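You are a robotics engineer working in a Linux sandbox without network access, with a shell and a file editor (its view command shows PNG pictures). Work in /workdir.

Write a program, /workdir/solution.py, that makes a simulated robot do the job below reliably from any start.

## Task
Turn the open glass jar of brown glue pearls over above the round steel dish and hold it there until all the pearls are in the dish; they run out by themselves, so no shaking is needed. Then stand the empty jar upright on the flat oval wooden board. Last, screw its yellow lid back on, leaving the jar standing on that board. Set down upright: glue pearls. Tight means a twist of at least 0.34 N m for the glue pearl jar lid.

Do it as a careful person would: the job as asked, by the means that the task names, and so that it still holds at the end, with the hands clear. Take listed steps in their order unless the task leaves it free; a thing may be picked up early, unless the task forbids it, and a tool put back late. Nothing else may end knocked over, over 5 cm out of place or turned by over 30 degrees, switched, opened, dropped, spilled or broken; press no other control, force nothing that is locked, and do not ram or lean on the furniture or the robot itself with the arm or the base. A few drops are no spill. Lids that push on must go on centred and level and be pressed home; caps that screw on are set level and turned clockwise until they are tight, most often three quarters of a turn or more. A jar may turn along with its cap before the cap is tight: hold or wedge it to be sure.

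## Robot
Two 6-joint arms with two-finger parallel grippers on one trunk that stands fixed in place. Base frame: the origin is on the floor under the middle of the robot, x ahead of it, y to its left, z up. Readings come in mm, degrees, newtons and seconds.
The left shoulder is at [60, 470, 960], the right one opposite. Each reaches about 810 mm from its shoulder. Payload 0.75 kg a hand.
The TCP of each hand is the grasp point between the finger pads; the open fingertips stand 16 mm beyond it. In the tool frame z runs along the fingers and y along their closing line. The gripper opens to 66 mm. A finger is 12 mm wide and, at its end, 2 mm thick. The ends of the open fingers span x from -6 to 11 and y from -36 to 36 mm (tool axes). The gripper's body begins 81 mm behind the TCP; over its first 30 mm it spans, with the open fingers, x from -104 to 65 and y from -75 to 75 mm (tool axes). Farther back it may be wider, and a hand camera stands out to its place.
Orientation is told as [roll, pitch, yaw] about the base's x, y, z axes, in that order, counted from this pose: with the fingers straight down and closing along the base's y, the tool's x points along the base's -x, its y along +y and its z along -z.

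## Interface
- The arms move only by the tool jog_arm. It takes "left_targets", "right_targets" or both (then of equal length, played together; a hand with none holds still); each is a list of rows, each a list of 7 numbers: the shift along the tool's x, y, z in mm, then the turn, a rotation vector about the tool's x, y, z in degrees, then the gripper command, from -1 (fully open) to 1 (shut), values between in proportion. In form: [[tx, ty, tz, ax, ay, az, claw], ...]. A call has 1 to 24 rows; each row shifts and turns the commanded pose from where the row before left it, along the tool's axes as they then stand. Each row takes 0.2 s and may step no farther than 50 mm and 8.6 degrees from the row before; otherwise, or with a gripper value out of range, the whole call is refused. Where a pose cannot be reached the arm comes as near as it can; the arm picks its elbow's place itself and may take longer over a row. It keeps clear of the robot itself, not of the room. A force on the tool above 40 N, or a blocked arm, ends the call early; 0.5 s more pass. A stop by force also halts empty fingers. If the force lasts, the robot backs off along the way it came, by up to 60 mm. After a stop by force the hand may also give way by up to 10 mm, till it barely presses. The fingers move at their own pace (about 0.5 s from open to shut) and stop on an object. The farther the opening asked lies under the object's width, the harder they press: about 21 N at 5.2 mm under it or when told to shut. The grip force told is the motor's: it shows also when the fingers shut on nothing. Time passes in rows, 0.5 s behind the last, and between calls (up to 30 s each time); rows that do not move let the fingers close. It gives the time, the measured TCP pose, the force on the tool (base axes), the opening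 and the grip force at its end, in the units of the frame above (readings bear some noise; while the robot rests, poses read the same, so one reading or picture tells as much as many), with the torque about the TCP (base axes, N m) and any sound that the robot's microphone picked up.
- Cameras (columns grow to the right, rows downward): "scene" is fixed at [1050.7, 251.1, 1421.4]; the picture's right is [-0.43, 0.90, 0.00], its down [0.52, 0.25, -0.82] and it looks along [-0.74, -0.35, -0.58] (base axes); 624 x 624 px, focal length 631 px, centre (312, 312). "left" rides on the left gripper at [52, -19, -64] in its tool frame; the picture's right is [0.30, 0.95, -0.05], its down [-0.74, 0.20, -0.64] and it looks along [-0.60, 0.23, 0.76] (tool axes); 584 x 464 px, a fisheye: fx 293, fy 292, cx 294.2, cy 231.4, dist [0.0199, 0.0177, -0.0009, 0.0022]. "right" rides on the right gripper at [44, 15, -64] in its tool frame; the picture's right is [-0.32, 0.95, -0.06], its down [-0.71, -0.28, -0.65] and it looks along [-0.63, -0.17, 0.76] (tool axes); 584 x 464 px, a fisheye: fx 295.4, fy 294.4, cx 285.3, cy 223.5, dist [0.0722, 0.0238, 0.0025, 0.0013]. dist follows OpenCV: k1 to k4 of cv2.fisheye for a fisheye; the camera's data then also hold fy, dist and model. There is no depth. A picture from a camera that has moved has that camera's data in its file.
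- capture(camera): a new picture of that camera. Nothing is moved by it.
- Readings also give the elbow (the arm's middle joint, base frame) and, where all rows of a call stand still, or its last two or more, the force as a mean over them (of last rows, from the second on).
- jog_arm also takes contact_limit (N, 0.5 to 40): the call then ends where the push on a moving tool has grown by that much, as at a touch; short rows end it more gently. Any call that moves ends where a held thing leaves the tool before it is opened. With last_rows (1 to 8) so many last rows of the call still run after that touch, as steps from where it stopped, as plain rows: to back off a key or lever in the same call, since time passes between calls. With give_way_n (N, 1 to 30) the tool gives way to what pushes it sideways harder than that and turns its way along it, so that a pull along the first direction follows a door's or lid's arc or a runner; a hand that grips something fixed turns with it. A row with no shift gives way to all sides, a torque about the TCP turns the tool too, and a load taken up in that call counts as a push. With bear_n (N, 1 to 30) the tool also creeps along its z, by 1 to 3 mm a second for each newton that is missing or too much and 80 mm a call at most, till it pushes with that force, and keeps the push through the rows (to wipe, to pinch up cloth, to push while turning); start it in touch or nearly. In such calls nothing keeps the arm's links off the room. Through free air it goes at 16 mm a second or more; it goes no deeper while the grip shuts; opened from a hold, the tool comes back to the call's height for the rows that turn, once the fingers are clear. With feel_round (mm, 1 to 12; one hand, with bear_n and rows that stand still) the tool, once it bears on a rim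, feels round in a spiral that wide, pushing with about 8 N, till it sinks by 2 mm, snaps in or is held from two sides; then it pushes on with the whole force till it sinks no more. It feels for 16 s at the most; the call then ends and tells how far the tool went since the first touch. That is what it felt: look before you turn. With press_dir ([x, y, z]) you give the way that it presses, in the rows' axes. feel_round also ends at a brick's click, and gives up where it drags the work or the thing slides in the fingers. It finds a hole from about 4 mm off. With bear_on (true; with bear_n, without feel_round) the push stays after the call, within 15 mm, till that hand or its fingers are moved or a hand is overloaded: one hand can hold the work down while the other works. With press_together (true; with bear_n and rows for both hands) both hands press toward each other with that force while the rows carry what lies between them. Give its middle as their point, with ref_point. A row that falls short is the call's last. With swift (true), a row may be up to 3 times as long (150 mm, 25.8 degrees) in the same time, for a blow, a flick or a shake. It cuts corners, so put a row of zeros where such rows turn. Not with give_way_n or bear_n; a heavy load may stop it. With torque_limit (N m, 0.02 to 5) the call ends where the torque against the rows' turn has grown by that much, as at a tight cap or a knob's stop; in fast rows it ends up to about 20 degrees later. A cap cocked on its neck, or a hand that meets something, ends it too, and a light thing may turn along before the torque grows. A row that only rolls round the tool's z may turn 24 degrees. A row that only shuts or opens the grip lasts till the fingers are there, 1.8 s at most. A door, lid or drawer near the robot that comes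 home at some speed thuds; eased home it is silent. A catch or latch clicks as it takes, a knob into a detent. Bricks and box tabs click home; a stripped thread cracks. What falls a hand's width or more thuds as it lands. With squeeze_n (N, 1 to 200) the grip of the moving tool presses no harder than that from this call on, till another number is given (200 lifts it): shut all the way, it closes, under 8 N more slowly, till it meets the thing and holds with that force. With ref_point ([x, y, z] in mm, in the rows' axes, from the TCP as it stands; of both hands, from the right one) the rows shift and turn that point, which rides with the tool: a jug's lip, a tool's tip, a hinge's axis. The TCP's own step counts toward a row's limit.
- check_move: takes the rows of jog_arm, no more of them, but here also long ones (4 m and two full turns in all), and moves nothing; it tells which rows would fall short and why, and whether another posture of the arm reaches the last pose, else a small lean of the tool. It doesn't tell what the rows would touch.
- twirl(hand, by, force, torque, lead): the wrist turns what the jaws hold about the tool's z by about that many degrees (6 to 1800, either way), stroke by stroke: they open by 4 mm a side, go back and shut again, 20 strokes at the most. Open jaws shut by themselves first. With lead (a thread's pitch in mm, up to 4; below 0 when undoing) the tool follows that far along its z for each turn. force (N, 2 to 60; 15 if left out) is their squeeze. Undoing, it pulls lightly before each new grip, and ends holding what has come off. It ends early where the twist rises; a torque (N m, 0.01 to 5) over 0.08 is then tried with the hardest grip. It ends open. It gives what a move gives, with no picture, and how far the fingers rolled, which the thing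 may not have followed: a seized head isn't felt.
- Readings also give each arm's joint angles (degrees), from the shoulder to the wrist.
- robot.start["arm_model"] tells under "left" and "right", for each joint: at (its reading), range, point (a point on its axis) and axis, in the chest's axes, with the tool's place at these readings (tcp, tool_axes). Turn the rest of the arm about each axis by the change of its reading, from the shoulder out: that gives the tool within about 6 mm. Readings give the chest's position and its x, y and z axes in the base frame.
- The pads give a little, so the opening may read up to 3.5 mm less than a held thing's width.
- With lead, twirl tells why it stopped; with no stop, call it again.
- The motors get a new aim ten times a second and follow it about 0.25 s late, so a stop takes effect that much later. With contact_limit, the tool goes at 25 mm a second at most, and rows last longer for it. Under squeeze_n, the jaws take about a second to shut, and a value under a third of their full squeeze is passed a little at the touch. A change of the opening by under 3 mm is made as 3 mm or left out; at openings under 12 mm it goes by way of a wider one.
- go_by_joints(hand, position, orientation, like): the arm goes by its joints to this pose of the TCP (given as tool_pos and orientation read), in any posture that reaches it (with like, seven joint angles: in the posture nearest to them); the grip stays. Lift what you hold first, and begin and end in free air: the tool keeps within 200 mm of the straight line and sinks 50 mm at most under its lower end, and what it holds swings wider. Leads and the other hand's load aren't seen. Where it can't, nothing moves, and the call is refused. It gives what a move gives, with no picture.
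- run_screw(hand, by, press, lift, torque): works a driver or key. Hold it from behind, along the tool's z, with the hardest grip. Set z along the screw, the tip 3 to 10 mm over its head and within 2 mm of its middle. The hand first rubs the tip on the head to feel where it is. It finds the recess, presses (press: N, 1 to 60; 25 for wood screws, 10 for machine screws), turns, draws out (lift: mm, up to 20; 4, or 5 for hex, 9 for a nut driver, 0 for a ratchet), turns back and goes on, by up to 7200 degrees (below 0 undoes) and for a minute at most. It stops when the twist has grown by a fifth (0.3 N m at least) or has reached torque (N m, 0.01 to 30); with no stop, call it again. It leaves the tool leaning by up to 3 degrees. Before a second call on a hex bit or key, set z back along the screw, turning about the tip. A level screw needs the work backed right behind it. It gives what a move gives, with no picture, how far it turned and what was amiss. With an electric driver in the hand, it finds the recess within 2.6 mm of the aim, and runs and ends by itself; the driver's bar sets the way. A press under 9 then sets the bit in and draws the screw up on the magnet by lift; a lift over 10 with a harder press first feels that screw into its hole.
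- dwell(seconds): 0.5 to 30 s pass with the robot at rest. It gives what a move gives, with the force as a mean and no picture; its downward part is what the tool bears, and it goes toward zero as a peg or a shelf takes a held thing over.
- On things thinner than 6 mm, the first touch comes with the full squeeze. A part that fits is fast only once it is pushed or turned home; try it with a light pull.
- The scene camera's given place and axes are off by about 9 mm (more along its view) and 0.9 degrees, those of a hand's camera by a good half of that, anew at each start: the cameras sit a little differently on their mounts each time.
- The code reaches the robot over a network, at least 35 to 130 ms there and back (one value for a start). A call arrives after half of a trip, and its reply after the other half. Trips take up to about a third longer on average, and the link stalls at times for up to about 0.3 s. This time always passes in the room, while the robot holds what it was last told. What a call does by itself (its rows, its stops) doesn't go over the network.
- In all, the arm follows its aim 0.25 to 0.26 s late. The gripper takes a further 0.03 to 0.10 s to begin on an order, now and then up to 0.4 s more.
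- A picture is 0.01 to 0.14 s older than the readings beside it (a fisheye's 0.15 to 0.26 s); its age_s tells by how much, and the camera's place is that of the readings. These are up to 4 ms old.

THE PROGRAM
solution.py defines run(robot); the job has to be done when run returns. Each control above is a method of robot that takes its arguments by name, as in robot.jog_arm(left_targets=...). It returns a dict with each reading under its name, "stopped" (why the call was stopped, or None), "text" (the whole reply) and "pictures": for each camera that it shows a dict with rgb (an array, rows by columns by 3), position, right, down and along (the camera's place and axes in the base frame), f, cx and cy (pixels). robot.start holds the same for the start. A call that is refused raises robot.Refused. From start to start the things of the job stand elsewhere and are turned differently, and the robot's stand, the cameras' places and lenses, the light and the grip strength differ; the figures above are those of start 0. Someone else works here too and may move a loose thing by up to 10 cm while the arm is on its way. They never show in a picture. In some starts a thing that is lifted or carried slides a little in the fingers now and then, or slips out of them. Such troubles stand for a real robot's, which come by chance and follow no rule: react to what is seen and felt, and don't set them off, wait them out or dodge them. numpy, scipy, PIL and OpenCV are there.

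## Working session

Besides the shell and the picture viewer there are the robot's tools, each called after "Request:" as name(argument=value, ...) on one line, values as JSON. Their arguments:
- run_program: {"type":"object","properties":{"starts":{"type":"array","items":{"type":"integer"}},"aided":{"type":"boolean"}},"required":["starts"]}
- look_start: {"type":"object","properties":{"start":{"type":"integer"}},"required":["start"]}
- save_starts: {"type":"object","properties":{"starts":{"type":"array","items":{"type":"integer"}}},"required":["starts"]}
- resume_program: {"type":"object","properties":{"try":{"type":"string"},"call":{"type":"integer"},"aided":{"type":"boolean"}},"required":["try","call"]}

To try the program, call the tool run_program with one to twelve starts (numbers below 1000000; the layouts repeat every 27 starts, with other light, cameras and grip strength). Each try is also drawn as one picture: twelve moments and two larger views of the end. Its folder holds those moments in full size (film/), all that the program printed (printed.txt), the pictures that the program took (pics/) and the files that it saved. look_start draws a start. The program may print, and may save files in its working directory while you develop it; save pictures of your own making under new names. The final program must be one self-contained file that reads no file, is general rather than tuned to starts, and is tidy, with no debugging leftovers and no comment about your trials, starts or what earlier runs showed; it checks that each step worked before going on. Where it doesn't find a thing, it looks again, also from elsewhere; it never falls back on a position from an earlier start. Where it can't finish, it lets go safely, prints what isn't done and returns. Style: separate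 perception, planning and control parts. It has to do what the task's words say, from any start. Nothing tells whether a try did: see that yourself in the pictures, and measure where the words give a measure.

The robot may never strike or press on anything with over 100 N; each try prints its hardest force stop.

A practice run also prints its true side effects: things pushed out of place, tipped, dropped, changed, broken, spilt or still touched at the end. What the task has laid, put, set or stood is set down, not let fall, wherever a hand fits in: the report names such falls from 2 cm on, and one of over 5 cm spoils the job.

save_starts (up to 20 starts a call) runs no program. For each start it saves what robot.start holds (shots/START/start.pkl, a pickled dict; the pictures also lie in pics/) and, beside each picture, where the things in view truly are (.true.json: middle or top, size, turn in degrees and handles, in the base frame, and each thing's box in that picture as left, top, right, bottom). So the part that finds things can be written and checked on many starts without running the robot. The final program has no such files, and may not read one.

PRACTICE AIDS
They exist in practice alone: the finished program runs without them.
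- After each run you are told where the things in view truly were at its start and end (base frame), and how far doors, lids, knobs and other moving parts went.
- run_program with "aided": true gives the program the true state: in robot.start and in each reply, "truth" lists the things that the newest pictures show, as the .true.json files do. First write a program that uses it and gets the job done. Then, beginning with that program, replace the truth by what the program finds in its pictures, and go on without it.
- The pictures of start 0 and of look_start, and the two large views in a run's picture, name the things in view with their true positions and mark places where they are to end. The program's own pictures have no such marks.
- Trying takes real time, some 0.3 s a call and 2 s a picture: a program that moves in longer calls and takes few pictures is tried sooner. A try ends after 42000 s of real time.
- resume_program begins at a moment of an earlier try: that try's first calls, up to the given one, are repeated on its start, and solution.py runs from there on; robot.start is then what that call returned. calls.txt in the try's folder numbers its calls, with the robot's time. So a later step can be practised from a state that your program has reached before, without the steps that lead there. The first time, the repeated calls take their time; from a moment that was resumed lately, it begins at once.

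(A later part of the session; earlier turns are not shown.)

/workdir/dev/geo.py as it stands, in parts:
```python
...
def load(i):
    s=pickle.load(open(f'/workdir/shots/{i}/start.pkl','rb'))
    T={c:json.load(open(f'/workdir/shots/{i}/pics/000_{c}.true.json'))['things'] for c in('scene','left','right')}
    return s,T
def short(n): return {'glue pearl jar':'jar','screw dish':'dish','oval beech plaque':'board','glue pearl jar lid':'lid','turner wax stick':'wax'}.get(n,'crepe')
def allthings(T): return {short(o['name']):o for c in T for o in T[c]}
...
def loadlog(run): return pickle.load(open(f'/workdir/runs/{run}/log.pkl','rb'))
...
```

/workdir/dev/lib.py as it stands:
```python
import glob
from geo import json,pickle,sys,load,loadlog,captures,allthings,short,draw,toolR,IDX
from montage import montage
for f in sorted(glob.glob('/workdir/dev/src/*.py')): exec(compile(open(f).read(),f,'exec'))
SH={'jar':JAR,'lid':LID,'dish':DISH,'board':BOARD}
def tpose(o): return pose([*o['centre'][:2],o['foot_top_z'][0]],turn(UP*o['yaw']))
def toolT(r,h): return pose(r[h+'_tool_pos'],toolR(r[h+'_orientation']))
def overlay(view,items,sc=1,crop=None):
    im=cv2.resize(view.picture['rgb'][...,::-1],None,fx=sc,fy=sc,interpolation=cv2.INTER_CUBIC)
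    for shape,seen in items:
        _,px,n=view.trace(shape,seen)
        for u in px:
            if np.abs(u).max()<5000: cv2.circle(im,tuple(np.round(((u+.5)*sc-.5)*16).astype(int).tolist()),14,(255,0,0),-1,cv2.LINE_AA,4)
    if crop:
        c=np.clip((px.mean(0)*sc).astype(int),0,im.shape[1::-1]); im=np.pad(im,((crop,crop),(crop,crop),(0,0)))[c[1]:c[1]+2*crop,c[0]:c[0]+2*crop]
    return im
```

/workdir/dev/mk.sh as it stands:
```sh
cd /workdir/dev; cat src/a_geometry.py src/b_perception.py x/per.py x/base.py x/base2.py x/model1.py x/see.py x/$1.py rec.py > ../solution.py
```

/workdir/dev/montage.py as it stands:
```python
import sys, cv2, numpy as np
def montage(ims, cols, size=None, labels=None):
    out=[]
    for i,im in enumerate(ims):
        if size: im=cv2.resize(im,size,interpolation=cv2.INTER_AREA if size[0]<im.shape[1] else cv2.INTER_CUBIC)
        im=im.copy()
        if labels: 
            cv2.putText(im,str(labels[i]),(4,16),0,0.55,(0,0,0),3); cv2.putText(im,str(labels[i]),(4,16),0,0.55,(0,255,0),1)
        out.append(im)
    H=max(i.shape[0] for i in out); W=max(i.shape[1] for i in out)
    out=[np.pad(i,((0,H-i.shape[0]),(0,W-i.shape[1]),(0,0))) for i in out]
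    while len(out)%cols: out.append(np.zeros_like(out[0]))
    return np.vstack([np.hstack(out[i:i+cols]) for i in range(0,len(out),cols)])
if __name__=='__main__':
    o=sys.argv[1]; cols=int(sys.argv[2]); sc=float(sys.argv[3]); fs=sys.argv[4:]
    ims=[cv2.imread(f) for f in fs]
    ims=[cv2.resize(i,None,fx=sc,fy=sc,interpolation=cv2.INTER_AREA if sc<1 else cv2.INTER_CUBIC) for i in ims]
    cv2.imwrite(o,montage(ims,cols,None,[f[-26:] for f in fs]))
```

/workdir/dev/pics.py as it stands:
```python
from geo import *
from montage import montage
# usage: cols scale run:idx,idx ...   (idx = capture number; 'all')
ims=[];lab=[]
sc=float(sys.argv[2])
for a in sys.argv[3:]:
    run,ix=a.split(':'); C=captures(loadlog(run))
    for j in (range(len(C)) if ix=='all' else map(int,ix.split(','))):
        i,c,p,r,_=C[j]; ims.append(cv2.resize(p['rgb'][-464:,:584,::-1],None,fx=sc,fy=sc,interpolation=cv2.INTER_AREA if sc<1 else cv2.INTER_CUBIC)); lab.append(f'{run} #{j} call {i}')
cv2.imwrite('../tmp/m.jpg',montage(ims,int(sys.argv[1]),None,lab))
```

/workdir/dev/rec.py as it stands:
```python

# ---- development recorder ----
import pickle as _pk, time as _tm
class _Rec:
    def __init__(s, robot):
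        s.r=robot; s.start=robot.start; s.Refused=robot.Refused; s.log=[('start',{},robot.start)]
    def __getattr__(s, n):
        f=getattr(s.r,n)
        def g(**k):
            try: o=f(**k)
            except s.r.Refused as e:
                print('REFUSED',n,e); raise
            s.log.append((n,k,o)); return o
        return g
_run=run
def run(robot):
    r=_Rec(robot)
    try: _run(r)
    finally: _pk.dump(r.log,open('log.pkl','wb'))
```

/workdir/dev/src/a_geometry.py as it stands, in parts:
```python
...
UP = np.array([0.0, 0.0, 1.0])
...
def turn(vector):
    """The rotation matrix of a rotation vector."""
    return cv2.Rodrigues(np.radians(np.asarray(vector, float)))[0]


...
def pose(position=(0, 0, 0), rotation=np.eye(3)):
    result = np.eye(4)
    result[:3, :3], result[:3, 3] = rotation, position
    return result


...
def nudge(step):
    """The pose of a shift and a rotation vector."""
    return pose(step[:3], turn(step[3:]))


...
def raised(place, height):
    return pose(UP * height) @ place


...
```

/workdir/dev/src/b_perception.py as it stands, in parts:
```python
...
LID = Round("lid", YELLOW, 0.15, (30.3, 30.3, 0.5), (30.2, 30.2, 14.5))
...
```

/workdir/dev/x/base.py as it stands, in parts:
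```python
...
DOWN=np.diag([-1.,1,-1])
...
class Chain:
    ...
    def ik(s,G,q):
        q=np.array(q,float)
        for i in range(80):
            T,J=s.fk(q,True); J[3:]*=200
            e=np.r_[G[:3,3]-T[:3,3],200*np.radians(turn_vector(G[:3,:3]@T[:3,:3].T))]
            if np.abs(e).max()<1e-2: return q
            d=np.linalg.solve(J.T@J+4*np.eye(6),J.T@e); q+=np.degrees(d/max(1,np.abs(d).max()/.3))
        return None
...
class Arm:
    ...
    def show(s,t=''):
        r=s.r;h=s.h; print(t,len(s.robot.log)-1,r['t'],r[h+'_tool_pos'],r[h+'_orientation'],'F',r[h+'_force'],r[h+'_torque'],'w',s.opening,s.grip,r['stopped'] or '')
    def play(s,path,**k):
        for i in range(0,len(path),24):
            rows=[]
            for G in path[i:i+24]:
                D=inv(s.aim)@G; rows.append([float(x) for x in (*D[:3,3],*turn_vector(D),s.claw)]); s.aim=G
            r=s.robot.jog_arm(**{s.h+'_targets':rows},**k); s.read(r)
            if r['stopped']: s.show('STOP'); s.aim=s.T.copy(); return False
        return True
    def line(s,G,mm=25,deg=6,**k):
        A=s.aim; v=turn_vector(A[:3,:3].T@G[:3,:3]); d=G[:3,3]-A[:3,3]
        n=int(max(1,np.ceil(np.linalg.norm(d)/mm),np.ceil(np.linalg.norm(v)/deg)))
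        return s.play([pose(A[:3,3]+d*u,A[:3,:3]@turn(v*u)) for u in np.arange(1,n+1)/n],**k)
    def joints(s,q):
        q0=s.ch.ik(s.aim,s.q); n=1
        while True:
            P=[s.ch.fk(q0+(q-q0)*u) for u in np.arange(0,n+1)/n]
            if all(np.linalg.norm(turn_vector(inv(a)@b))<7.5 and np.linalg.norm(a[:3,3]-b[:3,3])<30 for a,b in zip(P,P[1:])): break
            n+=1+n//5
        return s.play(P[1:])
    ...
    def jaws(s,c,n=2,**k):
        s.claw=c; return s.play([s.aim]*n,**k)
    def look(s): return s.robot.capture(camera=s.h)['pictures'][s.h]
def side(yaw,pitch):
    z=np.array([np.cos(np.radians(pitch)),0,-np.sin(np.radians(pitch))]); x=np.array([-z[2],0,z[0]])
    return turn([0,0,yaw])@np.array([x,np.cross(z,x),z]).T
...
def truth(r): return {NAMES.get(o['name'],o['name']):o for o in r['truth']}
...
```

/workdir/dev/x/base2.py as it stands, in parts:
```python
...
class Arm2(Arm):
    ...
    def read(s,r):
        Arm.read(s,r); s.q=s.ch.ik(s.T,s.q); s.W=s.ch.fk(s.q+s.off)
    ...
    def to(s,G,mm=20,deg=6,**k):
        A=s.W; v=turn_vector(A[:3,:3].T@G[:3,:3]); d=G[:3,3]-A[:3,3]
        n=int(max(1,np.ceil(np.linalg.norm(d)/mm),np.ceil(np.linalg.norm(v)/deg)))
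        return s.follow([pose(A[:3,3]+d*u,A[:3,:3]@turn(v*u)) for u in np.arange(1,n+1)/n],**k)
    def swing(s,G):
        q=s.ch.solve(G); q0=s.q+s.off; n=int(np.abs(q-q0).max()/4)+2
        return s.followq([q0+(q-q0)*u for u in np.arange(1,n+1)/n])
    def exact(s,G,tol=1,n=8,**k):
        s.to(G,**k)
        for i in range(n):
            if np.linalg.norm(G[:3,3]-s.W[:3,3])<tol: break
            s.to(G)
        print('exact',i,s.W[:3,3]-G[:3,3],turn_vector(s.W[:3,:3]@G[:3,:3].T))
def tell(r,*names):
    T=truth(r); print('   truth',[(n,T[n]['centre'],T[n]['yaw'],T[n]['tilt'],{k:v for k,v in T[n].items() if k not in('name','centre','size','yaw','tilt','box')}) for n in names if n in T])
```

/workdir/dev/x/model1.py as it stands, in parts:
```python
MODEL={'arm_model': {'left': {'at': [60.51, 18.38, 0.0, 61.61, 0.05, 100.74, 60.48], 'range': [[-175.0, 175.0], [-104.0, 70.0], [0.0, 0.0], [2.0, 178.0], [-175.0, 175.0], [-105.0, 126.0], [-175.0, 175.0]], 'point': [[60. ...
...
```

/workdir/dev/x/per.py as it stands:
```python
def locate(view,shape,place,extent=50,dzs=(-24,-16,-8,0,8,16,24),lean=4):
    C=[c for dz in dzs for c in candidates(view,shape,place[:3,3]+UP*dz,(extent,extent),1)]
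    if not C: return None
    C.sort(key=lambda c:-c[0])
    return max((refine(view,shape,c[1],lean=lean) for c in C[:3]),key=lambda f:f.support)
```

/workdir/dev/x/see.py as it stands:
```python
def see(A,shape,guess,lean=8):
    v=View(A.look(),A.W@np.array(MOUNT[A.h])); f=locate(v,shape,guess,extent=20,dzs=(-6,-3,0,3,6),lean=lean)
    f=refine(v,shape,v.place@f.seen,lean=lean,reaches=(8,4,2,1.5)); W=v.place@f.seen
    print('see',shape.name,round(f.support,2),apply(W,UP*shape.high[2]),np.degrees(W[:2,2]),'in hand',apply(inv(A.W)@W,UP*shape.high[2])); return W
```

```bash
cd /workdir/dev && cat > t12.py <<'E'
from geo import *
for i in list(range(27))+[27,28,29]:
    s,T=load(i); A=allthings(T)
    def f(n):
        if n not in A: return '-'
        c=np.array(A[n]['centre'][:2]); return f"{n} {c[0]:.0f},{c[1]:4.0f}"+(f" L{np.linalg.norm(c-[60,470]):.0f} R{np.linalg.norm(c-[60,-470]):.0f}" if n not in('wax','crepe') else '')
    print(f'{i:2d}',' | '.join(f(n) for n in('jar','dish','board','lid','wax','crepe')),A['board']['yaw'])
E
python3 t12.py
```

```text
 0 jar 410, -47 L624 R549 | dish 639,-199 L885 R639 | board 561,  28 L668 R706 | lid 525, 217 L529 R830 | - | - 80.0
 1 jar 336,-169 L696 R408 | dish 458,-232 L807 R464 | board 453,  75 L557 R672 | lid 418, 257 L417 R810 | wax 566, -13 | - 111.0
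 2 jar 436,-103 L685 R525 | dish 477,-255 L836 R469 | board 347,  20 L534 R568 | lid 459, 175 L496 R758 | wax 520, -55 | crepe 579, 200 92.0
 3 jar 353,-141 L678 R441 | dish 634,-245 L917 R617 | board 505,  99 L579 R722 | lid 432, 208 L455 R773 | - | - -10.0
 4 jar 364,-142 L683 R447 | dish 451,-288 L853 R431 | board 356,  17 L541 R570 | lid 440, 216 L457 R784 | wax 521,  -3 | crepe 602, 233 -5.0
 5 jar 324, -60 L592 R488 | dish 382,-206 L749 R416 | board 356,  83 L487 R627 | lid 449, 259 L443 R826 | wax 517, -30 | - 18.0
 6 jar 482, -83 L696 R573 | dish 384,-219 L761 R410 | board 407, 131 L485 R694 | lid 442, 259 L436 R823 | wax 544,  74 | - 19.0
 7 jar 459,  80 L558 R679 | dish 369, 245 L382 R779 | board 506, -81 L709 R592 | lid 532,-264 L873 R515 | wax 344,  59 | crepe 416,-237 -75.0
 8 jar 386, -62 L624 R522 | dish 488,-311 L891 R457 | board 515,  48 L621 R689 | lid 479, 196 L501 R787 | wax 597,-103 | - -41.0
 9 jar 258,  -8 L517 R503 | dish 367,-134 L678 R455 | board 280, 128 L407 R637 | lid 412, 305 L389 R851 | wax 484,  38 | crepe 497, 326 -176.0
10 jar 499, 155 L540 R764 | dish 337, 169 L409 R696 | board 510, -68 L701 R603 | lid 500,-221 L819 R506 | wax 380,   2 | crepe 383,-267 164.0
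11 jar 330,-224 L745 R365 | dish 545,-254 L871 R531 | board 439,  74 L548 R663 | lid 400, 236 L413 R784 | wax 503, -51 | crepe 530, 261 -109.0
12 jar 475, 152 L523 R748 | dish 348, 175 L412 R706 | board 467, -22 L639 R605 | lid 518,-237 L842 R514 | wax 361, -15 | crepe 370,-306 144.0
13 jar 444,-268 L832 R434 | dish 652,-251 L933 R631 | board 508,  71 L600 R702 | lid 498, 219 L505 R816 | - | - 113.0
14 jar 351,  -5 L557 R549 | dish 638,-186 L874 R644 | board 444,  90 L540 R679 | lid 422, 228 L435 R786 | - | - 86.0
15 jar 380,-167 L713 R441 | dish 547,-187 L818 R563 | board 412,  81 L525 R654 | lid 432, 312 L404 R866 | wax 579,  70 | - 45.0
16 jar 339, -21 L565 R529 | dish 309,-176 L692 R385 | board 350,  95 L474 R635 | lid 400, 207 L430 R758 | wax 508,  -5 | - 10.0
17 jar 405,  -7 L589 R577 | dish 382,-143 L692 R459 | board 309, 127 L424 R647 | lid 414, 222 L432 R777 | wax 509,  -6 | crepe 558, 343 -6.0
18 jar 426, -84 L664 R532 | dish 530,-266 L873 R512 | board 378,  85 L499 R640 | lid 426, 228 L439 R788 | wax 540,-129 | crepe 531, 215 -169.0
19 jar 355,-163 L698 R426 | dish 531,-179 L802 R554 | board 440,  81 L544 R669 | lid 496, 216 L505 R813 | wax 571,  29 | - -31.0
20 jar 415,-340 L884 R378 | dish 550,-351 L956 R504 | board 403,  29 L559 R606 | - | wax 587,-200 | - -9.0
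21 jar 462,  72 L566 R675 | dish 527, 208 L535 R823 | board 563, -93 L755 R629 | lid 555,-289 L906 R527 | wax 373,  85 | crepe 389,-223 31.0
22 jar 334,  22 L525 R563 | dish 337,-140 L670 R431 | board 383, 177 L436 R723 | lid 424, 293 L405 R845 | wax 582, 131 | - 22.0
23 jar 539, -76 L726 R620 | dish 560,-238 L867 R551 | board 493,  83 L581 R702 | lid 441, 229 L451 R796 | - | - 74.0
24 jar 352,-158 L693 R427 | dish 596,-208 L864 R597 | board 494,  28 L619 R661 | lid 471, 182 L502 R771 | - | - -85.0
25 jar 452, -60 L659 R567 | dish 521,-241 L847 R515 | board 402, 130 L482 R691 | lid 463, 240 L464 R816 | wax 577,  -9 | - -34.0
26 jar 272, -76 L586 R447 | dish 521,-302 L899 R491 | board 348,  67 L495 R609 | lid 460, 181 L493 R764 | wax 565, -41 | crepe 583, 180 140.0
27 jar 410, -47 L624 R549 | dish 639,-199 L885 R639 | board 561,  28 L668 R706 | lid 525, 217 L529 R830 | - | - 80.0
28 jar 336,-169 L696 R408 | dish 458,-232 L807 R464 | board 453,  75 L557 R672 | lid 418, 257 L417 R810 | wax 566, -13 | - 111.0
29 jar 436,-104 L686 R525 | dish 477,-255 L836 R469 | board 347,  20 L534 R568 | lid 459, 175 L496 R758 | wax 520, -55 | crepe 579, 200 92.0
```

```bash
cd /workdir/dev && python3 -c "
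from geo import *
L=loadlog('010_start1')
for i in (2,7): print('\n'.join(l for l in L[i][2]['text'].split('\n') if not l.startswith(('right','chest')))); print()
"; cat sfm.py t9.py t7.py
```

```text
t: 123.1
left_tool_pos: [456.3, 77.1, 929.4]
left_orientation: [2.5, -3.0, -75.1]
left_force: [11.4, -12.3, 17.8]
left_torque: [0.19, 0.84, 0.08]
left_opening: 59.7
left_grasp_force: 22.3
left_joint angles: [45.0, 42.0, 0.0, 50.7, -0.7, 83.5, -30.0]
left_elbow: [232.9, 297.0, 1142.9]
left joints allow a turn about the tool's z of: [140.0, -200.0]

t: 131.8
left_tool_pos: [464.0, 83.1, 907.7]
left_orientation: [-4.3, 1.3, 84.0]
left_force: [-8.7, 10.6, 14.3]
left_torque: [0.02, 0.32, -0.1]
left_opening: 66.1
left_grasp_force: 0.1
left_joint angles: [44.3, 42.6, 0.0, 53.8, -1.7, 79.4, 128.6]
left_elbow: [237.0, 297.0, 1140.0]
left joints allow a turn about the tool's z of: [300.0, -40.0]

from lib import *
from geo import Kin
from scipy.optimize import least_squares
exec(open('/workdir/dev/x/per.py').read())
def rays(p,uv):
    x=(uv[:,0]-p['cx'])/p['f']; y=(uv[:,1]-p['cy'])/p.get('fy',p['f'])
    if p.get('model')!='fisheye': return unit(np.c_[x,y,np.ones(len(x))])
    r=np.hypot(x,y)+1e-12; th=r.copy()
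    for _ in range(20): th=r/np.polyval([*p['dist'][::-1],1],th**2)
    return np.c_[x/r*np.sin(th),y/r*np.sin(th),np.cos(th)]
def solve(run,maxcall=10**9):
    L=loadlog(run); s=L[0][2]; A={}
    for n,k,r in L[::-1]: A.update({short(o['name']):o for o in r.get('truth',[])})
    zt=A['board']['foot_top_z'][0]; V=[]; M={}
    for (i,h,p,r,_) in [(0,'scene',s['pictures']['scene'],s,0)]+[c for c in captures(L) if c[1]!='scene' and c[0]<maxcall]+[(0,h,s['pictures'][h],s,0) for h in('left','right')]:
        v=View(p); v.h=h; v.i=i; v.r=r
        if h!='scene':
            v.T=toolT(r,h)
            if h not in M: M[h]=find_mount(v,inv(v.T)@v.place,r[h+'_opening'])[0]
            v.M=M[h]; v.place=v.T@v.M
        v.read=v.place.copy(); V.append(v)
    sift=cv2.SIFT_create(3000,contrastThreshold=0.02)
    xs,ys=np.arange(150,800,.8),np.arange(-500,550,.8); G=np.stack([*np.meshgrid(xs,ys),np.full((len(ys),len(xs)),zt)],-1)
    for v in V:
        px=v.project(G); g=sample(v.log_rgb.mean(2),px); ok=v.shows(px)&(g>np.log(130))
        hp=cv2.GaussianBlur(g,(0,0),1)-cv2.GaussianBlur(g,(0,0),10); im=np.clip(128+hp*900,0,255).astype(np.uint8)
        for n,o in A.items():
            c=np.array(list(itertools.product([-.5,.5],repeat=3)))*o['size']; X=c@turn(UP*o['yaw']).T+o['centre']; e=v.place[:3,3]
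            X=e+(X-e)*((zt-e[2])/np.minimum(X[:,2:]-e[2],-5)); m=ok.astype(np.uint8); cv2.fillConvexPoly(m,cv2.convexHull(((X[:,:2]-[150,-500])/.8).astype(np.int32)),0); ok=m>0
        kp,v.des=sift.detectAndCompute(im,cv2.erode(ok.astype(np.uint8),np.ones((11,11))))
        v.xy=np.array([k.pt for k in kp]).reshape(-1,2)*.8+[150,-500]; v.uv=v.project(np.c_[v.xy,np.full(len(kp),zt)]); v.ray=rays(v.picture,v.uv)
    bf=cv2.BFMatcher(); P=[]
    for a,b in itertools.combinations(range(len(V)),2):
        if V[a].des is None or V[b].des is None or len(V[b].des)<5: continue
        m=np.array([(x.queryIdx,x.trainIdx) for x,y in bf.knnMatch(V[a].des,V[b].des,k=2) if x.distance<.8*y.distance and norm(V[a].xy[x.queryIdx]-V[b].xy[x.trainIdx])<90])
        if len(m)<14: continue
        H,inl=cv2.findHomography(V[a].xy[m[:,0]],V[b].xy[m[:,1]],cv2.RANSAC,1.5)
        if H is not None and inl.sum()>=12: P.append((a,b,m[inl[:,0]>0]))
    obs=[]
    for k,v in enumerate(V):
        for n in('lid','board','dish','jar'):
            tp=tpose(A[n]); c=apply(tp,UP*SH[n].high[2])
            if not v.shows(v.project(c)): continue
            f=locate(v,SH[n],tp,dzs=(-10,0,10))
            if f and f.support>.88: obs.append((k,n,c,v.pixels(apply(f.seen,UP*SH[n].high[2]))))
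    def res(x):
        T=[v.read@nudge(x[6*k:6*k+6]) for k,v in enumerate(V)]; Ti=[inv(t) for t in T]; out=[]
        for a,b,m in P:
            d=V[b].ray[m[:,1]]@T[b][:3,:3].T; X=T[b][:3,3]+d*((zt-T[b][2,3])/d[:,2:]); out.append((V[a].pixels(apply(Ti[a],X))-V[a].uv[m[:,0]]).ravel()*min(1,norm(X.mean(0)-T[a][:3,3])/V[a].picture['f']/(norm(X.mean(0)-T[b][:3,3])/V[b].picture['f'])))
        for k,n,c,uv in obs: out.append(V[k].pixels(apply(Ti[k],c+UP*x[-1]*(n=='jar')))-uv)
        out.append(x[:-1]/np.tile([100,100,100,30,30,30],len(V)))
        return np.concatenate(out)
    x=least_squares(res,np.zeros(6*len(V)+1),max_nfev=8).x
    o=least_squares(res,x,loss='cauchy',f_scale=.7,max_nfev=15); x=o.x
    print(run,'pairs',len(P),'res',np.median(abs(o.fun)),'ring dz',x[-1])
    out=[]
    for k,v in enumerate(V):
        n=sum(len(m) for a,b,m in P if k in(a,b)); T=v.read@nudge(x[6*k:6*k+6])
        out.append(dict(h=v.h,i=v.i,n=n,cam=T,pic=v.picture,r={a:b for a,b in v.r.items() if a!='pictures'},M=getattr(v,'M',None)))
    pickle.dump((A,s,out),open(f'/workdir/tmp/sfm_{run}.pkl','wb'))
if __name__=='__main__':
    for run in sys.argv[1:]: solve(run)
from lib import *
from geo import Kin
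for run in sys.argv[1:]:
    A,s,V=pickle.load(open(f'/workdir/tmp/sfm_{run}.pkl','rb'))
    for h in('left','right'):
        K=Kin(s,h); rows=[];ys=[]; print(run,h)
        for v in V:
            if v['h']!=h or v['n']<40: continue
            T=toolT(v['r'],h); W=v['cam']@inv(v['M']); q=np.array(v['r'][h+'_joint angles'])[IDX]
            e=np.r_[W[:3,3]-T[:3,3],turn_vector(W[:3,:3]@T[:3,:3].T)]; J=K.fk(q,True)[2]; J[:3]*=np.pi/180
            print(v['i'],v['n'],q.round().astype(int),e.round(1),'dq',np.linalg.solve(J,e).round(1))
from lib import *
import time
res={k:[] for k in SH}; t0=time.time()
for i in range(40):
    s,T=load(i); A=allthings(T); v=View(s['pictures']['scene'])
    for n,sh in SH.items():
        if n not in A: continue
        C=candidates(v,sh,(480,0,800),(330,520),4); tp=tpose(A[n])
        F=[refine(v,sh,c[1],lean=1,reaches=(3,2,1.5)) for c in C]
        ok=[norm((c[1]-tp)[:2,3])<45 for c in C]
        good=[(c[0],f.support) for c,f,o in zip(C,F,ok) if o][:1] or [(0,0)]; bad=[(c[0],f.support) for c,f,o in zip(C,F,ok) if not o] or [(0,0)]
        res[n].append((i,*good[0],*np.max(bad,0)))
for n in SH:
    r=np.array(res[n]); print(n,'true score',np.sort(r[:,1])[[0,1,2,3,20]],r[np.argsort(r[:,1])[:4],0],'support',np.sort(r[:,2])[[0,1,2,3,20]],'false',np.sort(r[:,3])[-3:],np.sort(r[:,4])[-3:])
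print(time.time()-t0)
```

```bash
cd /workdir/dev && sed -i 's/^HALF=.*/HALF=np.array([.06,.65,.15,.2,.1,.1])/' x/base2.py && cat > x/e9.py <<'E'
def run(robot):
    L=Arm2(robot,'left',1,MODEL); J=Arm2(robot,'right',1,MODEL)
    def jog(rows,**k):
        r=robot.jog_arm(left_targets=rows,**k); L.read(r); L.aim=L.T.copy(); T=truth(r); print(r['t'],r['left_tool_pos'],r['left_orientation'],r['left_force'],r['left_torque'],L.opening,r['right_opening'],(r['stopped'] or '')[:70],'|',[(T[n]['centre'],T[n]['yaw'],T[n]['tilt']) for n in('lid','jar')],(T['lid']['yaw']-T['jar']['yaw'])%360); print([l for l in r['text'].split('\n') if not l.startswith(('right','chest','left','t:'))]); return r
    robot.capture(camera='scene')
    jog([[0,0,0,0,0,10,1]]*5,bear_n=15)
    jar=np.array(truth(robot.capture(camera='scene'))['jar']['centre']); yaw=84; fw=turn(UP*yaw)[:,0]
    G=pose(np.r_[jar[:2],820+82],side(yaw,18))@pose([-4,0,-10]); J.exact(pose(-45*fw)@G)
    W=see(J,LID,pose(jar+UP*40),lean=1); G=pose(W[:3,3]-UP*10,side(yaw,18))@pose([-4,0,-10]); J.exact(pose(-25*fw)@G); J.exact(G,mm=5); J.jaws(1,2); J.show(); see(J,LID,W); tell(robot.capture(camera='scene'),'jar','lid')
    for a in(-180,180):
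        r=robot.check_move(left_targets=[[0,0,0,0,0,a/24,1]]*24); print(r['text'])
E
sh mk.sh e9
```

```text
(no output)
```

Request:
resume_program(try="009_start1", call=102, aided=true)

```text
start 1: the program ran to its end; ended at 148 s after 33 calls; force stops 0; side effects: pearl jar is still touched; pearl jar/cap is still touched; picture: runs/013_start1/film.png
truly, at the start (base frame, mm): glue pearl jar middle [336.0, -169.0, 847.0], turned 7.0 degrees; screw dish middle [458.0, -232.0, 816.0], turned 113.0 degrees; oval beech plaque middle [453.0, 75.0, 809.0], turned 111.0 degrees; glue pearl jar lid middle [418.0, 257.0, 805.0], turned -52.0 degrees; turner wax stick middle [566.0, -13.0, 808.0], turned 142.0 degrees
truly, at the end (base frame, mm): glue pearl jar middle [456.0, 73.0, 870.0], turned -11.0 degrees; screw dish middle [458.0, -232.0, 816.0], turned 113.0 degrees; oval beech plaque middle [453.0, 74.0, 809.0], turned 111.0 degrees; glue pearl jar lid middle [454.0, 74.0, 918.0], turned -117.0 degrees; turner wax stick middle [566.0, -13.0, 808.0], turned 142.0 degrees; crepe rubber cleaning stick middle [625.0, 268.0, 815.0], turned 96.0 degrees
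123.5 [455.6, 76.5, 929.2] [3.4, -1.8, -95.4] [8.2, -9.9, 17.1] [0.41, 0.77, 0.08] 59.7 66.1  | [([454.0, 75.0, 917.0], -116.0, 3), ([457.0, 75.0, 870.0], -8.0, 3)] 252.0
[]
exact 5 [-0.06  0.08 -0.67] [-0.21 -0.28  0.14]
see lid 0.85 [457.31  73.03 927.01] [-2.38  1.08] in hand [41.84  0.85 42.82]
exact 7 [ 1.17 -0.11  1.66] [ 0.21 -0.05 -0.22]
exact 7 [0.15 0.85 1.8 ] [ 0.22 -0.37  0.14]
 29 148.0 [444.3, 69.0, 897.8] [13.0, 70.6, -79.8] F [2.4, 0.8, 3.9] [-0.04, -0.17, -0.38] w 63.5 21.8 
see lid 0.89 [456.9   72.45 927.4 ] [-2.44  0.16] in hand [25.79 -1.55  2.79]
   truth [('jar', [456.0, 73.0, 870.0], -11.0, 3, {'foot_top_z': [819.0, 921.0]}), ('lid', [454.0, 74.0, 918.0], -117.0, 3, {'foot_top_z': [908.0, 927.0]})]
every row is in reach
left hand would fall short: row 18, 19, 20, 21, 22, 23, 24 (row 18: joint 6 at its end (1 is at the shoulder); short by 0.0 mm and 7.0 degrees; another posture of the arm reaches the last pose)
```

```bash
cd /workdir/dev && python3 -c "
import cv2,numpy as np,glob
from montage import montage
F=sorted(glob.glob('../runs/013_start1/pics/*.png')); print(F)
f=lambda im:cv2.resize((255*(im/255.)**0.6).astype(np.uint8),None,fx=1.6,fy=1.6,interpolation=cv2.INTER_CUBIC)
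cv2.imwrite('../tmp/m.jpg',montage([cv2.imread(F[-3]),cv2.imread(F[-2]),f(cv2.imread(F[-1])[130:420,350:600])],3))"
```

```text
['../runs/013_start1/pics/125_scene.png', '../runs/013_start1/pics/127_scene.png', '../runs/013_start1/pics/134_right.png', '../runs/013_start1/pics/157_right.png', '../runs/013_start1/pics/158_scene.png']
```

View /workdir/tmp/m.jpg

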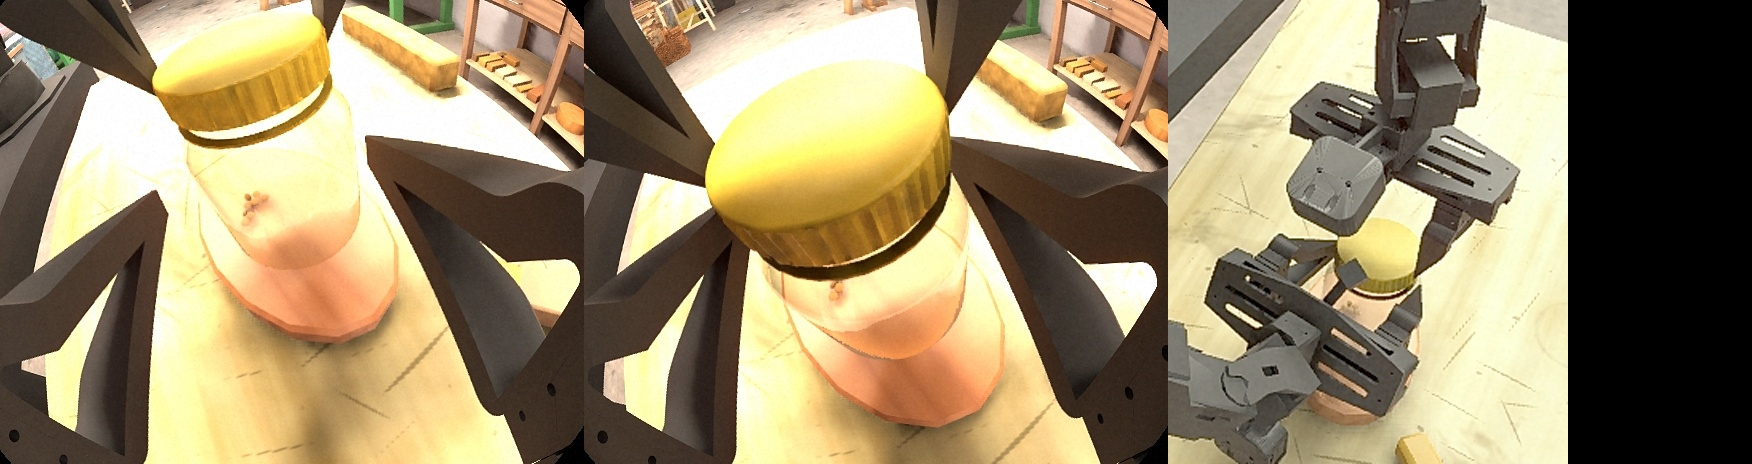

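```bash
cd /workdir/dev && cat > x/e10.py <<'E'
def run(robot):
    L=Arm2(robot,'left',1,MODEL); J=Arm2(robot,'right',1,MODEL)
    def sh(t):
        r=L.r; T=truth(r); print(t,r['left_tool_pos'],r['left_orientation'],r['left_force'],r['left_torque'][2],L.opening,r['right_opening'],(r['stopped'] or '')[:70],'|',[(T[n]['centre'],T[n]['yaw'],T[n]['tilt']) for n in('lid','jar')],(T['lid']['yaw']-T['jar']['yaw'])%360)
    lid=np.array(truth(robot.capture(camera='scene'))['lid']['centre']); W=pose(lid-UP*7.5)
    L.play([raised(L.aim,8)]); L.aim=L.T.copy(); sh('relax')
    for s in range(7):
        L.jaws(-1,1); W=see(L,LID,W,lean=3)
        at=lambda yaw:pose(W[:3,3]+UP*21.5,turn(UP*yaw)@DOWN)@pose([-2,0,0])
        L.to(at(L.r['left_orientation'][2])); L.to(at(-62)); W=see(L,LID,W,lean=3); L.to(at(-62)); L.jaws(1,1); sh('shut')
        for i in range(3):
            ok=L.play([L.aim@pose([2,0,0])@nudge(np.array([0,0,.04*k,0,0,4.*k]))@pose([-2,0,0]) for k in range(1,7)],torque_limit=.5); sh('turn')
            if not ok: break
        see(J,LID,W); robot.capture(camera='scene')
        if not ok: break
    L.read(robot.dwell(seconds=1)); sh('dwell')
E
sh mk.sh e10; tail -7 ../runs/013_start1/calls.txt
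```

```text
129 145.4 s jog_arm
130 146.2 s jog_arm
131 148.0 s jog_arm
132 148.1 s capture
133 148.2 s capture
134 148.3 s check_move
135 148.4 s check_move
```

Request:
resume_program(try="013_start1", call=131, aided=true)

```text
start 1: the program ran to its end; ended at 161 s after 13 calls; force stops 1, the hardest at 40 N; side effects: pearl jar is still touched; pearl jar/cap is still touched; picture: runs/014_start1/film.png
truly, at the start (base frame, mm): glue pearl jar middle [336.0, -169.0, 847.0], turned 7.0 degrees; screw dish middle [458.0, -232.0, 816.0], turned 113.0 degrees; oval beech plaque middle [453.0, 75.0, 809.0], turned 111.0 degrees; glue pearl jar lid middle [418.0, 257.0, 805.0], turned -52.0 degrees; turner wax stick middle [566.0, -13.0, 808.0], turned 142.0 degrees
truly, at the end (base frame, mm): glue pearl jar middle [473.0, 58.0, 869.0], turned -15.0 degrees; screw dish middle [458.0, -232.0, 816.0], turned 113.0 degrees; oval beech plaque middle [453.0, 74.0, 809.0], turned 111.0 degrees; glue pearl jar lid middle [472.0, 58.0, 917.0], turned -123.0 degrees; turner wax stick middle [566.0, -13.0, 808.0], turned 142.0 degrees; crepe rubber cleaning stick middle [625.0, 268.0, 815.0], turned 96.0 degrees
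relax [454.6, 75.9, 929.2] [3.1, -1.7, -96.2] [-16.6, 12.9, -1.5] 0.02 59.7 63.5  | [([454.0, 74.0, 918.0], -117.0, 2), ([456.0, 74.0, 870.0], -11.0, 2)] 254.0
see lid 0.93 [456.43  78.86 926.15] [-1.64  4.36] in hand [ 2.21 -0.22  5.46]
see lid 0.96 [465.69  68.7  924.75] [-0.58  0.86] in hand [-19.46  -7.4    4.13]
STOP 8 155.2 [467.1, 85.9, 926.9] [1.4, 2.3, -63.3] F [19.6, -18.8, 8.4] [0.01, 0.35, 0.06] w 65.7 0.1 stopped in row 2 (left hand): the force on the tool passed its limit at 40 N (the readings are from after the stop) (hand on the other arm); the commanded pose is now the measured one
shut [461.1, 84.2, 924.5] [0.6, 2.9, -64.4] [8.2, -10.1, 3.2] -0.05 42.9 59.7  | [([471.0, 60.0, 917.0], -122.0, 0), ([471.0, 60.0, 869.0], -15.0, 0)] 253.0
STOP 10 159.0 [472.2, 96.3, 925.7] [0.5, 3.8, -86.7] F [1.3, -0.3, -0.2] [-0.16, 0.0, -0.04] w 0.0 17.0 stopped in row 6 (left hand): the held thing left the tool; the commanded pose is now the measured one
turn [472.2, 96.3, 925.7] [0.5, 3.8, -86.7] [1.3, -0.3, -0.2] -0.04 0.0 59.3 stopped in row 6 (left hand): the held thing left the tool; the comman | [([472.0, 58.0, 917.0], -123.0, 0), ([473.0, 58.0, 869.0], -15.0, 0)] 252.0
see lid 0.85 [458.05  70.33 923.21] [-1.16 -0.17] in hand [21.15 -0.29  2.08]
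dwell [472.2, 96.3, 925.7] [0.5, 3.8, -86.7] [1.1, 0.3, 0.3] -0.06 0.0 59.3  | [([472.0, 58.0, 917.0], -123.0, 0), ([473.0, 58.0, 869.0], -15.0, 0)] 252.0
```

```bash
cd /workdir/runs && cat $(ls -d 0* | tail -1)/printed.txt | head -70
```

```text
relax [454.6, 75.9, 929.2] [3.1, -1.7, -96.2] [-16.6, 12.9, -1.5] 0.02 59.7 63.5  | [([454.0, 74.0, 918.0], -117.0, 2), ([456.0, 74.0, 870.0], -11.0, 2)] 254.0
see lid 0.93 [456.43  78.86 926.15] [-1.64  4.36] in hand [ 2.21 -0.22  5.46]
see lid 0.96 [465.69  68.7  924.75] [-0.58  0.86] in hand [-19.46  -7.4    4.13]
STOP 8 155.2 [467.1, 85.9, 926.9] [1.4, 2.3, -63.3] F [19.6, -18.8, 8.4] [0.01, 0.35, 0.06] w 65.7 0.1 stopped in row 2 (left hand): the force on the tool passed its limit at 40 N (the readings are from after the stop) (hand on the other arm); the commanded pose is now the measured one
shut [461.1, 84.2, 924.5] [0.6, 2.9, -64.4] [8.2, -10.1, 3.2] -0.05 42.9 59.7  | [([471.0, 60.0, 917.0], -122.0, 0), ([471.0, 60.0, 869.0], -15.0, 0)] 253.0
STOP 10 159.0 [472.2, 96.3, 925.7] [0.5, 3.8, -86.7] F [1.3, -0.3, -0.2] [-0.16, 0.0, -0.04] w 0.0 17.0 stopped in row 6 (left hand): the held thing left the tool; the commanded pose is now the measured one
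turn [472.2, 96.3, 925.7] [0.5, 3.8, -86.7] [1.3, -0.3, -0.2] -0.04 0.0 59.3 stopped in row 6 (left hand): the held thing left the tool; the comman | [([472.0, 58.0, 917.0], -123.0, 0), ([473.0, 58.0, 869.0], -15.0, 0)] 252.0
see lid 0.85 [458.05  70.33 923.21] [-1.16 -0.17] in hand [21.15 -0.29  2.08]
dwell [472.2, 96.3, 925.7] [0.5, 3.8, -86.7] [1.1, 0.3, 0.3] -0.06 0.0 59.3  | [([472.0, 58.0, 917.0], -123.0, 0), ([473.0, 58.0, 869.0], -15.0, 0)] 252.0
```

```bash
cd /workdir/dev && cat > lg.py <<'E'
from geo import *
L=loadlog(sys.argv[1]); a,b=(int(x) for x in sys.argv[2:4]); hs=sys.argv[4:] or ['left','right']
for i,(n,k,r) in list(enumerate(L))[a:b+1]:
    if 't' not in r: print(i,n,k if n=='capture' else ''); continue
    T={short(o['name']):o for o in r.get('truth',[])}
    print(i,n[:3],{a[:5]:(len(b) if 'targ' in a else b) for a,b in k.items()},*[f"{h[0]} {r[h+'_tool_pos']} {r[h+'_orientation']} F{[round(x) for x in r[h+'_force']]} {r[h+'_torque'][2]} w{r[h+'_opening']}" for h in hs],*[f"{n}{[int(x) for x in T[n]['centre']]} {T[n]['yaw']:.0f} {T[n]['tilt']}" for n in('jar','lid') if n in T],(r['stopped'] or '')[:90])
E
python3 lg.py 014_start1 0 9;  python3 pics.py 3 1 014_start1:1,2
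```

```text
0 sta {} l [454.8, 75.6, 929.0] [3.4, -2.0, -96.2] F[8, -10, 16] -0.05 w59.7 r [444.4, 69.1, 897.8] [13.0, 70.6, -79.8] F[2, 0, 4] -0.34 w63.5 jar[456, 73, 870] -11 3 lid[454, 74, 918] -117 3 
1 capture {'camera': 'scene'}
2 jog {'left_': 1} l [454.6, 75.9, 929.2] [3.1, -1.7, -96.2] F[-17, 13, -2] 0.02 w59.7 r [443.9, 69.5, 898.0] [12.5, 70.7, -80.3] F[2, 1, 5] -0.27 w63.5 jar[456, 74, 870] -11 2 lid[454, 74, 918] -117 2 
3 jog {'left_': 1} l [454.6, 76.3, 929.0] [3.1, -1.5, -96.2] F[2, -1, -1] -0.02 w66.1 r [443.6, 69.6, 897.8] [11.8, 70.7, -81.0] F[2, 0, 5] -0.39 w63.5 jar[455, 74, 870] -11 2 lid[453, 74, 917] -117 2 
4 capture {'camera': 'left'}
5 jog {'left_': 1} l [455.9, 78.5, 922.7] [-0.6, 2.3, -97.3] F[-19, 17, -3] 0.03 w65.7 r [443.5, 69.7, 897.8] [11.7, 70.7, -81.1] F[4, 3, 4] -0.21 w63.5 jar[455, 74, 870] -11 2 lid[453, 74, 917] -117 2 
6 jog {'left_': 6} l [461.9, 88.8, 927.0] [0.8, 3.0, -64.6] F[3, 6, 1] -0.81 w65.7 r [451.6, 63.8, 899.9] [11.2, 71.0, -82.3] F[8, -6, 6] 0.67 w60.0 jar[462, 67, 869] -14 0 lid[462, 67, 917] -120 0 
7 capture {'camera': 'left'}
8 jog {'left_': 2} l [467.1, 85.9, 926.9] [1.4, 2.3, -63.3] F[20, -19, 8] 0.06 w65.7 r [459.1, 58.5, 900.2] [12.8, 71.0, -81.5] F[4, 0, 0] -0.01 w60.0 jar[471, 61, 869] -14 1 lid[470, 61, 917] -121 1 stopped in row 2 (left hand): the force on the tool passed its limit at 40 N (the readings
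9 jog {'left_': 1} l [461.1, 84.2, 924.5] [0.6, 2.9, -64.4] F[8, -10, 3] -0.05 w42.9 r [460.3, 57.8, 900.1] [10.8, 71.1, -83.8] F[4, 0, 0] 0.13 w59.7 jar[471, 60, 869] -15 0 lid[471, 60, 917] -122 0 
```

View /workdir/tmp/m.jpg

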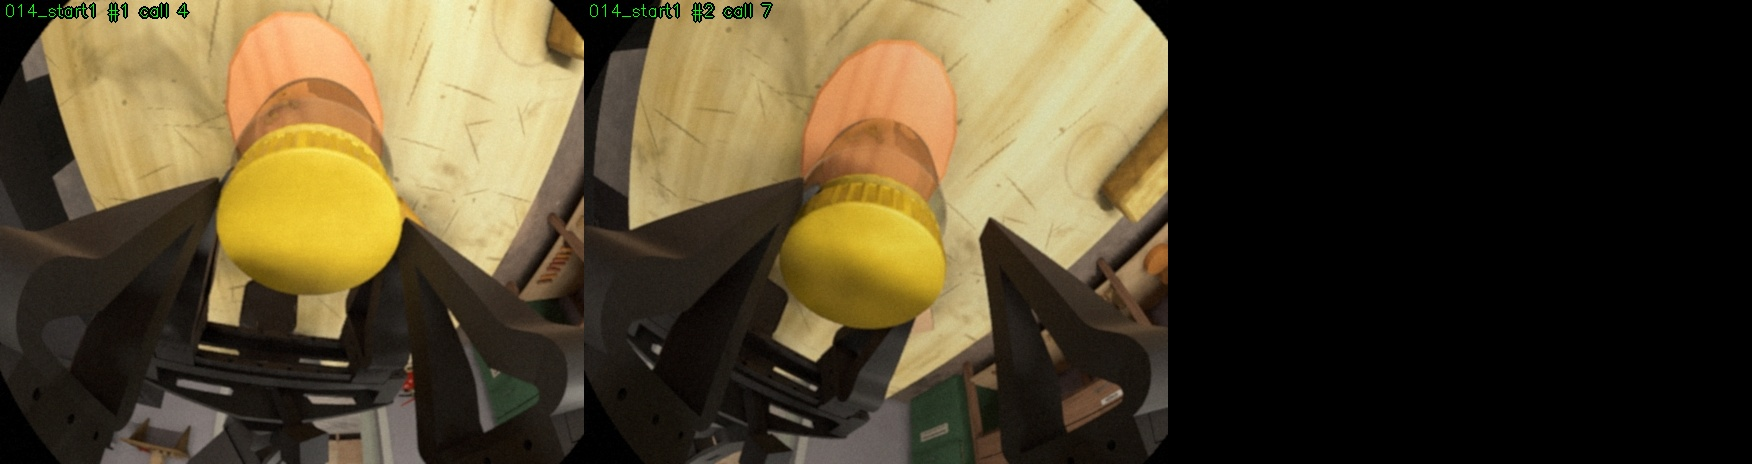

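```bash
cd /workdir/dev && cat > x/e11.py <<'E'
def run(robot):
    for h in('left','right'):
        A=Arm(robot,h); rng=np.random.default_rng(0)
        for q3 in(80,60,50,40,30,22,15):
            q=np.array([15,72-q3/2,q3,0,108-q3/2-10,0.]); A.joints(q); G=A.aim.copy(); F=[]; lag=[]
            for i in range(10):
                A.line(G@nudge(rng.uniform(-1,1,6)*[2,6,4,0,0,20])); F.append(norm(A.r[h+'_force'])); lag.append(A.ch.ik(A.aim,A.q)-A.q)
            print(h,q3,A.T[:3,3],np.round(np.sort(F)[-4:]),np.mean(lag,0),np.std(lag,0))
E
sh mk.sh e11
```

```text
(no output)
```

Request:
run_program(starts=[1,2,3], aided=true)

```text
start 1: the program crashed; ended at 86 s after 70 calls; force stops 0; side effects: none; picture: runs/015_start1/film.png
truly, at the start (base frame, mm): glue pearl jar middle [336.0, -169.0, 847.0], turned 7.0 degrees; screw dish middle [458.0, -232.0, 816.0], turned 113.0 degrees; oval beech plaque middle [453.0, 75.0, 809.0], turned 111.0 degrees; glue pearl jar lid middle [418.0, 257.0, 805.0], turned -52.0 degrees; turner wax stick middle [566.0, -13.0, 808.0], turned 142.0 degrees
truly, at the end (base frame, mm): glue pearl jar middle [336.0, -169.0, 847.0], turned 7.0 degrees; screw dish middle [458.0, -232.0, 816.0], turned 113.0 degrees; oval beech plaque middle [453.0, 75.0, 809.0], turned 111.0 degrees; crepe rubber cleaning stick middle [625.0, 268.0, 815.0], turned 96.0 degrees; glue pearl jar lid middle [418.0, 257.0, 805.0], turned -52.0 degrees; turner wax stick middle [566.0, -13.0, 808.0], turned 142.0 degrees
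left 80 [562.6 329.8 870.6] [ 8. 10. 13. 17.] [ 0.18  0.   -0.15 -1.08  0.01  0.56] [0.12 0.29 0.32 0.11 0.24 0.33]
left 60 [614.4 322.3 880.5] [13. 16. 21. 21.] [ 0.12 -0.2   0.09 -0.99 -0.13  0.36] [0.18 0.4  0.44 0.07 0.22 0.28]
left 50 [629.8 317.6 875.4] [14. 20. 21. 22.] [ 0.16 -0.85  0.28 -0.92 -0.19  0.3 ] [0.15 0.37 0.33 0.07 0.23 0.4 ]
left 40 [647.5 309.4 893.3] [23. 26. 29. 29.] [ 0.16 -0.55  0.58 -0.89 -0.44  0.17] [0.16 0.44 0.58 0.08 0.38 0.32]
left 30 [654.5 308.2 876.9] [25. 27. 29. 33.] [ 0.13 -2.25  1.2  -0.85 -0.72  0.07] [0.15 0.48 0.76 0.05 0.42 0.32]
left 22 [663.8 306.  892.2] [17. 22. 23. 24.] [ 0.11 -1.91  1.84 -0.89 -1.1   0.12] [0.15 1.07 1.48 0.06 0.79 0.33]
Traceback (most recent call last):
  File "solution.py", line 482, in run
    try: _run(r)
         ~~~~^^^
  File "solution.py", line 463, in run
    A.line(G@nudge(rng.uniform(-1,1,6)*[2,6,4,0,0,20])); F.append(norm(A.r[h+'_force'])); lag.append(A.ch.ik(A.aim,A.q)-A.q)
                                                                                                     ~~~~~~~~~~~~~~~~~~^~~~
TypeError: unsupported operand type(s) for -: 'NoneType' and 'float'

start 2: the program crashed; ended at 84 s after 70 calls; force stops 0; side effects: none; picture: runs/015_start2/film.png
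truly, at the start (base frame, mm): glue pearl jar middle [436.0, -103.0, 842.0], turned -97.0 degrees; screw dish middle [477.0, -255.0, 811.0], turned -63.0 degrees; oval beech plaque middle [347.0, 20.0, 804.0], turned 92.0 degrees; glue pearl jar lid middle [459.0, 175.0, 800.0], turned 2.0 degrees; turner wax stick middle [520.0, -55.0, 803.0], turned 97.0 degrees; crepe rubber cleaning stick middle [579.0, 200.0, 810.0], turned 65.0 degrees
truly, at the end (base frame, mm): glue pearl jar middle [436.0, -103.0, 842.0], turned -97.0 degrees; screw dish middle [477.0, -255.0, 811.0], turned -63.0 degrees; oval beech plaque middle [347.0, 20.0, 804.0], turned 92.0 degrees; crepe rubber cleaning stick middle [579.0, 200.0, 810.0], turned 65.0 degrees; glue pearl jar lid middle [459.0, 175.0, 800.0], turned 2.0 degrees; turner wax stick middle [520.0, -55.0, 803.0], turned 97.0 degrees
left 80 [562.3 331.1 870.5] [12. 15. 16. 17.] [ 0.11 -0.02 -0.18 -1.06  0.04  0.4 ] [0.18 0.29 0.28 0.14 0.24 0.44]
left 60 [613.2 321.6 877. ] [13. 18. 20. 21.] [ 0.19 -0.18 -0.17 -1.05  0.07  0.26] [0.13 0.43 0.44 0.07 0.2  0.41]
left 50 [630.6 318.2 878. ] [16. 17. 20. 22.] [ 0.18 -0.7   0.01 -1.01 -0.04  0.15] [0.14 0.38 0.37 0.08 0.23 0.39]
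left 40 [645.7 310.5 886. ] [22. 24. 30. 31.] [ 0.15 -0.41 -0.03 -0.97 -0.04  0.11] [0.12 0.44 0.48 0.03 0.28 0.37]
left 30 [654.3 309.4 874.8] [27. 31. 33. 36.] [ 0.21 -1.88  0.32 -0.96 -0.27  0.07] [0.13 0.61 0.75 0.07 0.47 0.33]
left 22 [663.5 305.7 891.1] [22. 23. 24. 35.] [ 0.19 -1.69  1.24 -1.01 -0.8   0.11] [0.13 0.94 0.88 0.05 0.53 0.38]
Traceback (most recent call last):
  File "solution.py", line 482, in run
    try: _run(r)
         ~~~~^^^
  File "solution.py", line 463, in run
    A.line(G@nudge(rng.uniform(-1,1,6)*[2,6,4,0,0,20])); F.append(norm(A.r[h+'_force'])); lag.append(A.ch.ik(A.aim,A.q)-A.q)
                                                                                                     ~~~~~~~~~~~~~~~~~~^~~~
TypeError: unsupported operand type(s) for -: 'NoneType' and 'float'

start 3: the program crashed; ended at 84 s after 70 calls; force stops 0; side effects: none; picture: runs/015_start3/film.png
truly, at the start (base frame, mm): glue pearl jar middle [353.0, -141.0, 840.0], turned -137.0 degrees; screw dish middle [634.0, -245.0, 809.0], turned 67.0 degrees; oval beech plaque middle [505.0, 99.0, 802.0], turned -10.0 degrees; glue pearl jar lid middle [432.0, 208.0, 799.0], turned -9.0 degrees
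truly, at the end (base frame, mm): glue pearl jar middle [353.0, -141.0, 840.0], turned -137.0 degrees; screw dish middle [634.0, -245.0, 809.0], turned 67.0 degrees; oval beech plaque middle [505.0, 99.0, 802.0], turned -10.0 degrees; crepe rubber cleaning stick middle [601.0, 268.0, 809.0], turned 76.0 degrees; glue pearl jar lid middle [432.0, 208.0, 799.0], turned -9.0 degrees; turner wax stick middle [621.0, 32.0, 801.0], turned 83.0 degrees
left 80 [563.6 330.  872.3] [ 6.  7. 10. 15.] [ 0.07  0.06 -0.06 -0.95  0.    0.32] [0.13 0.28 0.21 0.09 0.14 0.39]
left 60 [613.9 320.7 881.1] [18. 22. 23. 23.] [ 0.04 -0.21  0.1  -0.91 -0.17  0.07] [0.12 0.41 0.47 0.09 0.3  0.43]
left 50 [630.1 317.5 878.9] [11. 14. 23. 25.] [ 0.09 -0.59  0.1  -0.85 -0.12  0.11] [0.15 0.37 0.39 0.04 0.22 0.4 ]
left 40 [644.7 310.2 882.9] [27. 29. 30. 30.] [ 0.11 -0.6   0.43 -0.87 -0.32 -0.01] [0.14 0.35 0.43 0.08 0.25 0.36]
left 30 [655.7 308.5 889.6] [24. 25. 28. 30.] [ 0.1  -1.28  0.31 -0.82 -0.3  -0.02] [0.09 0.56 0.43 0.08 0.28 0.32]
left 22 [664.2 305.4 892. ] [18. 19. 21. 25.] [ 0.09 -2.14  2.22 -0.83 -1.27  0.05] [0.12 0.83 1.17 0.06 0.65 0.31]
Traceback (most recent call last):
  File "solution.py", line 482, in run
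    try: _run(r)
         ~~~~^^^
  File "solution.py", line 463, in run
    A.line(G@nudge(rng.uniform(-1,1,6)*[2,6,4,0,0,20])); F.append(norm(A.r[h+'_force'])); lag.append(A.ch.ik(A.aim,A.q)-A.q)
                                                                                                     ~~~~~~~~~~~~~~~~~~^~~~
TypeError: unsupported operand type(s) for -: 'NoneType' and 'float'
```

```bash
cd /workdir/dev && cat > x/e12.py <<'E'
def run(robot):
    L=Arm2(robot,'left',1,MODEL); J=Arm2(robot,'right',1,MODEL)
    L.to(pose([400,100,1130],turn([0,0,-90])@DOWN))
    for R in(side(90,0),side(90,0)@turn([0,0,-90])):
        J.swing(pose([400,40,990],R)); L.look(); robot.capture(camera='scene')
    J.to(pose([400,-100,1050],R)); J.swing(pose([400,-300,1050],DOWN))
    for p,y in(([250,100,1000],-90),([330,0,960],-170),([150,0,960],-10)):
        L.to(pose(p,turn([0,0,y])@DOWN)); L.look()
E
sh mk.sh e12
```

```text
(no output)
```

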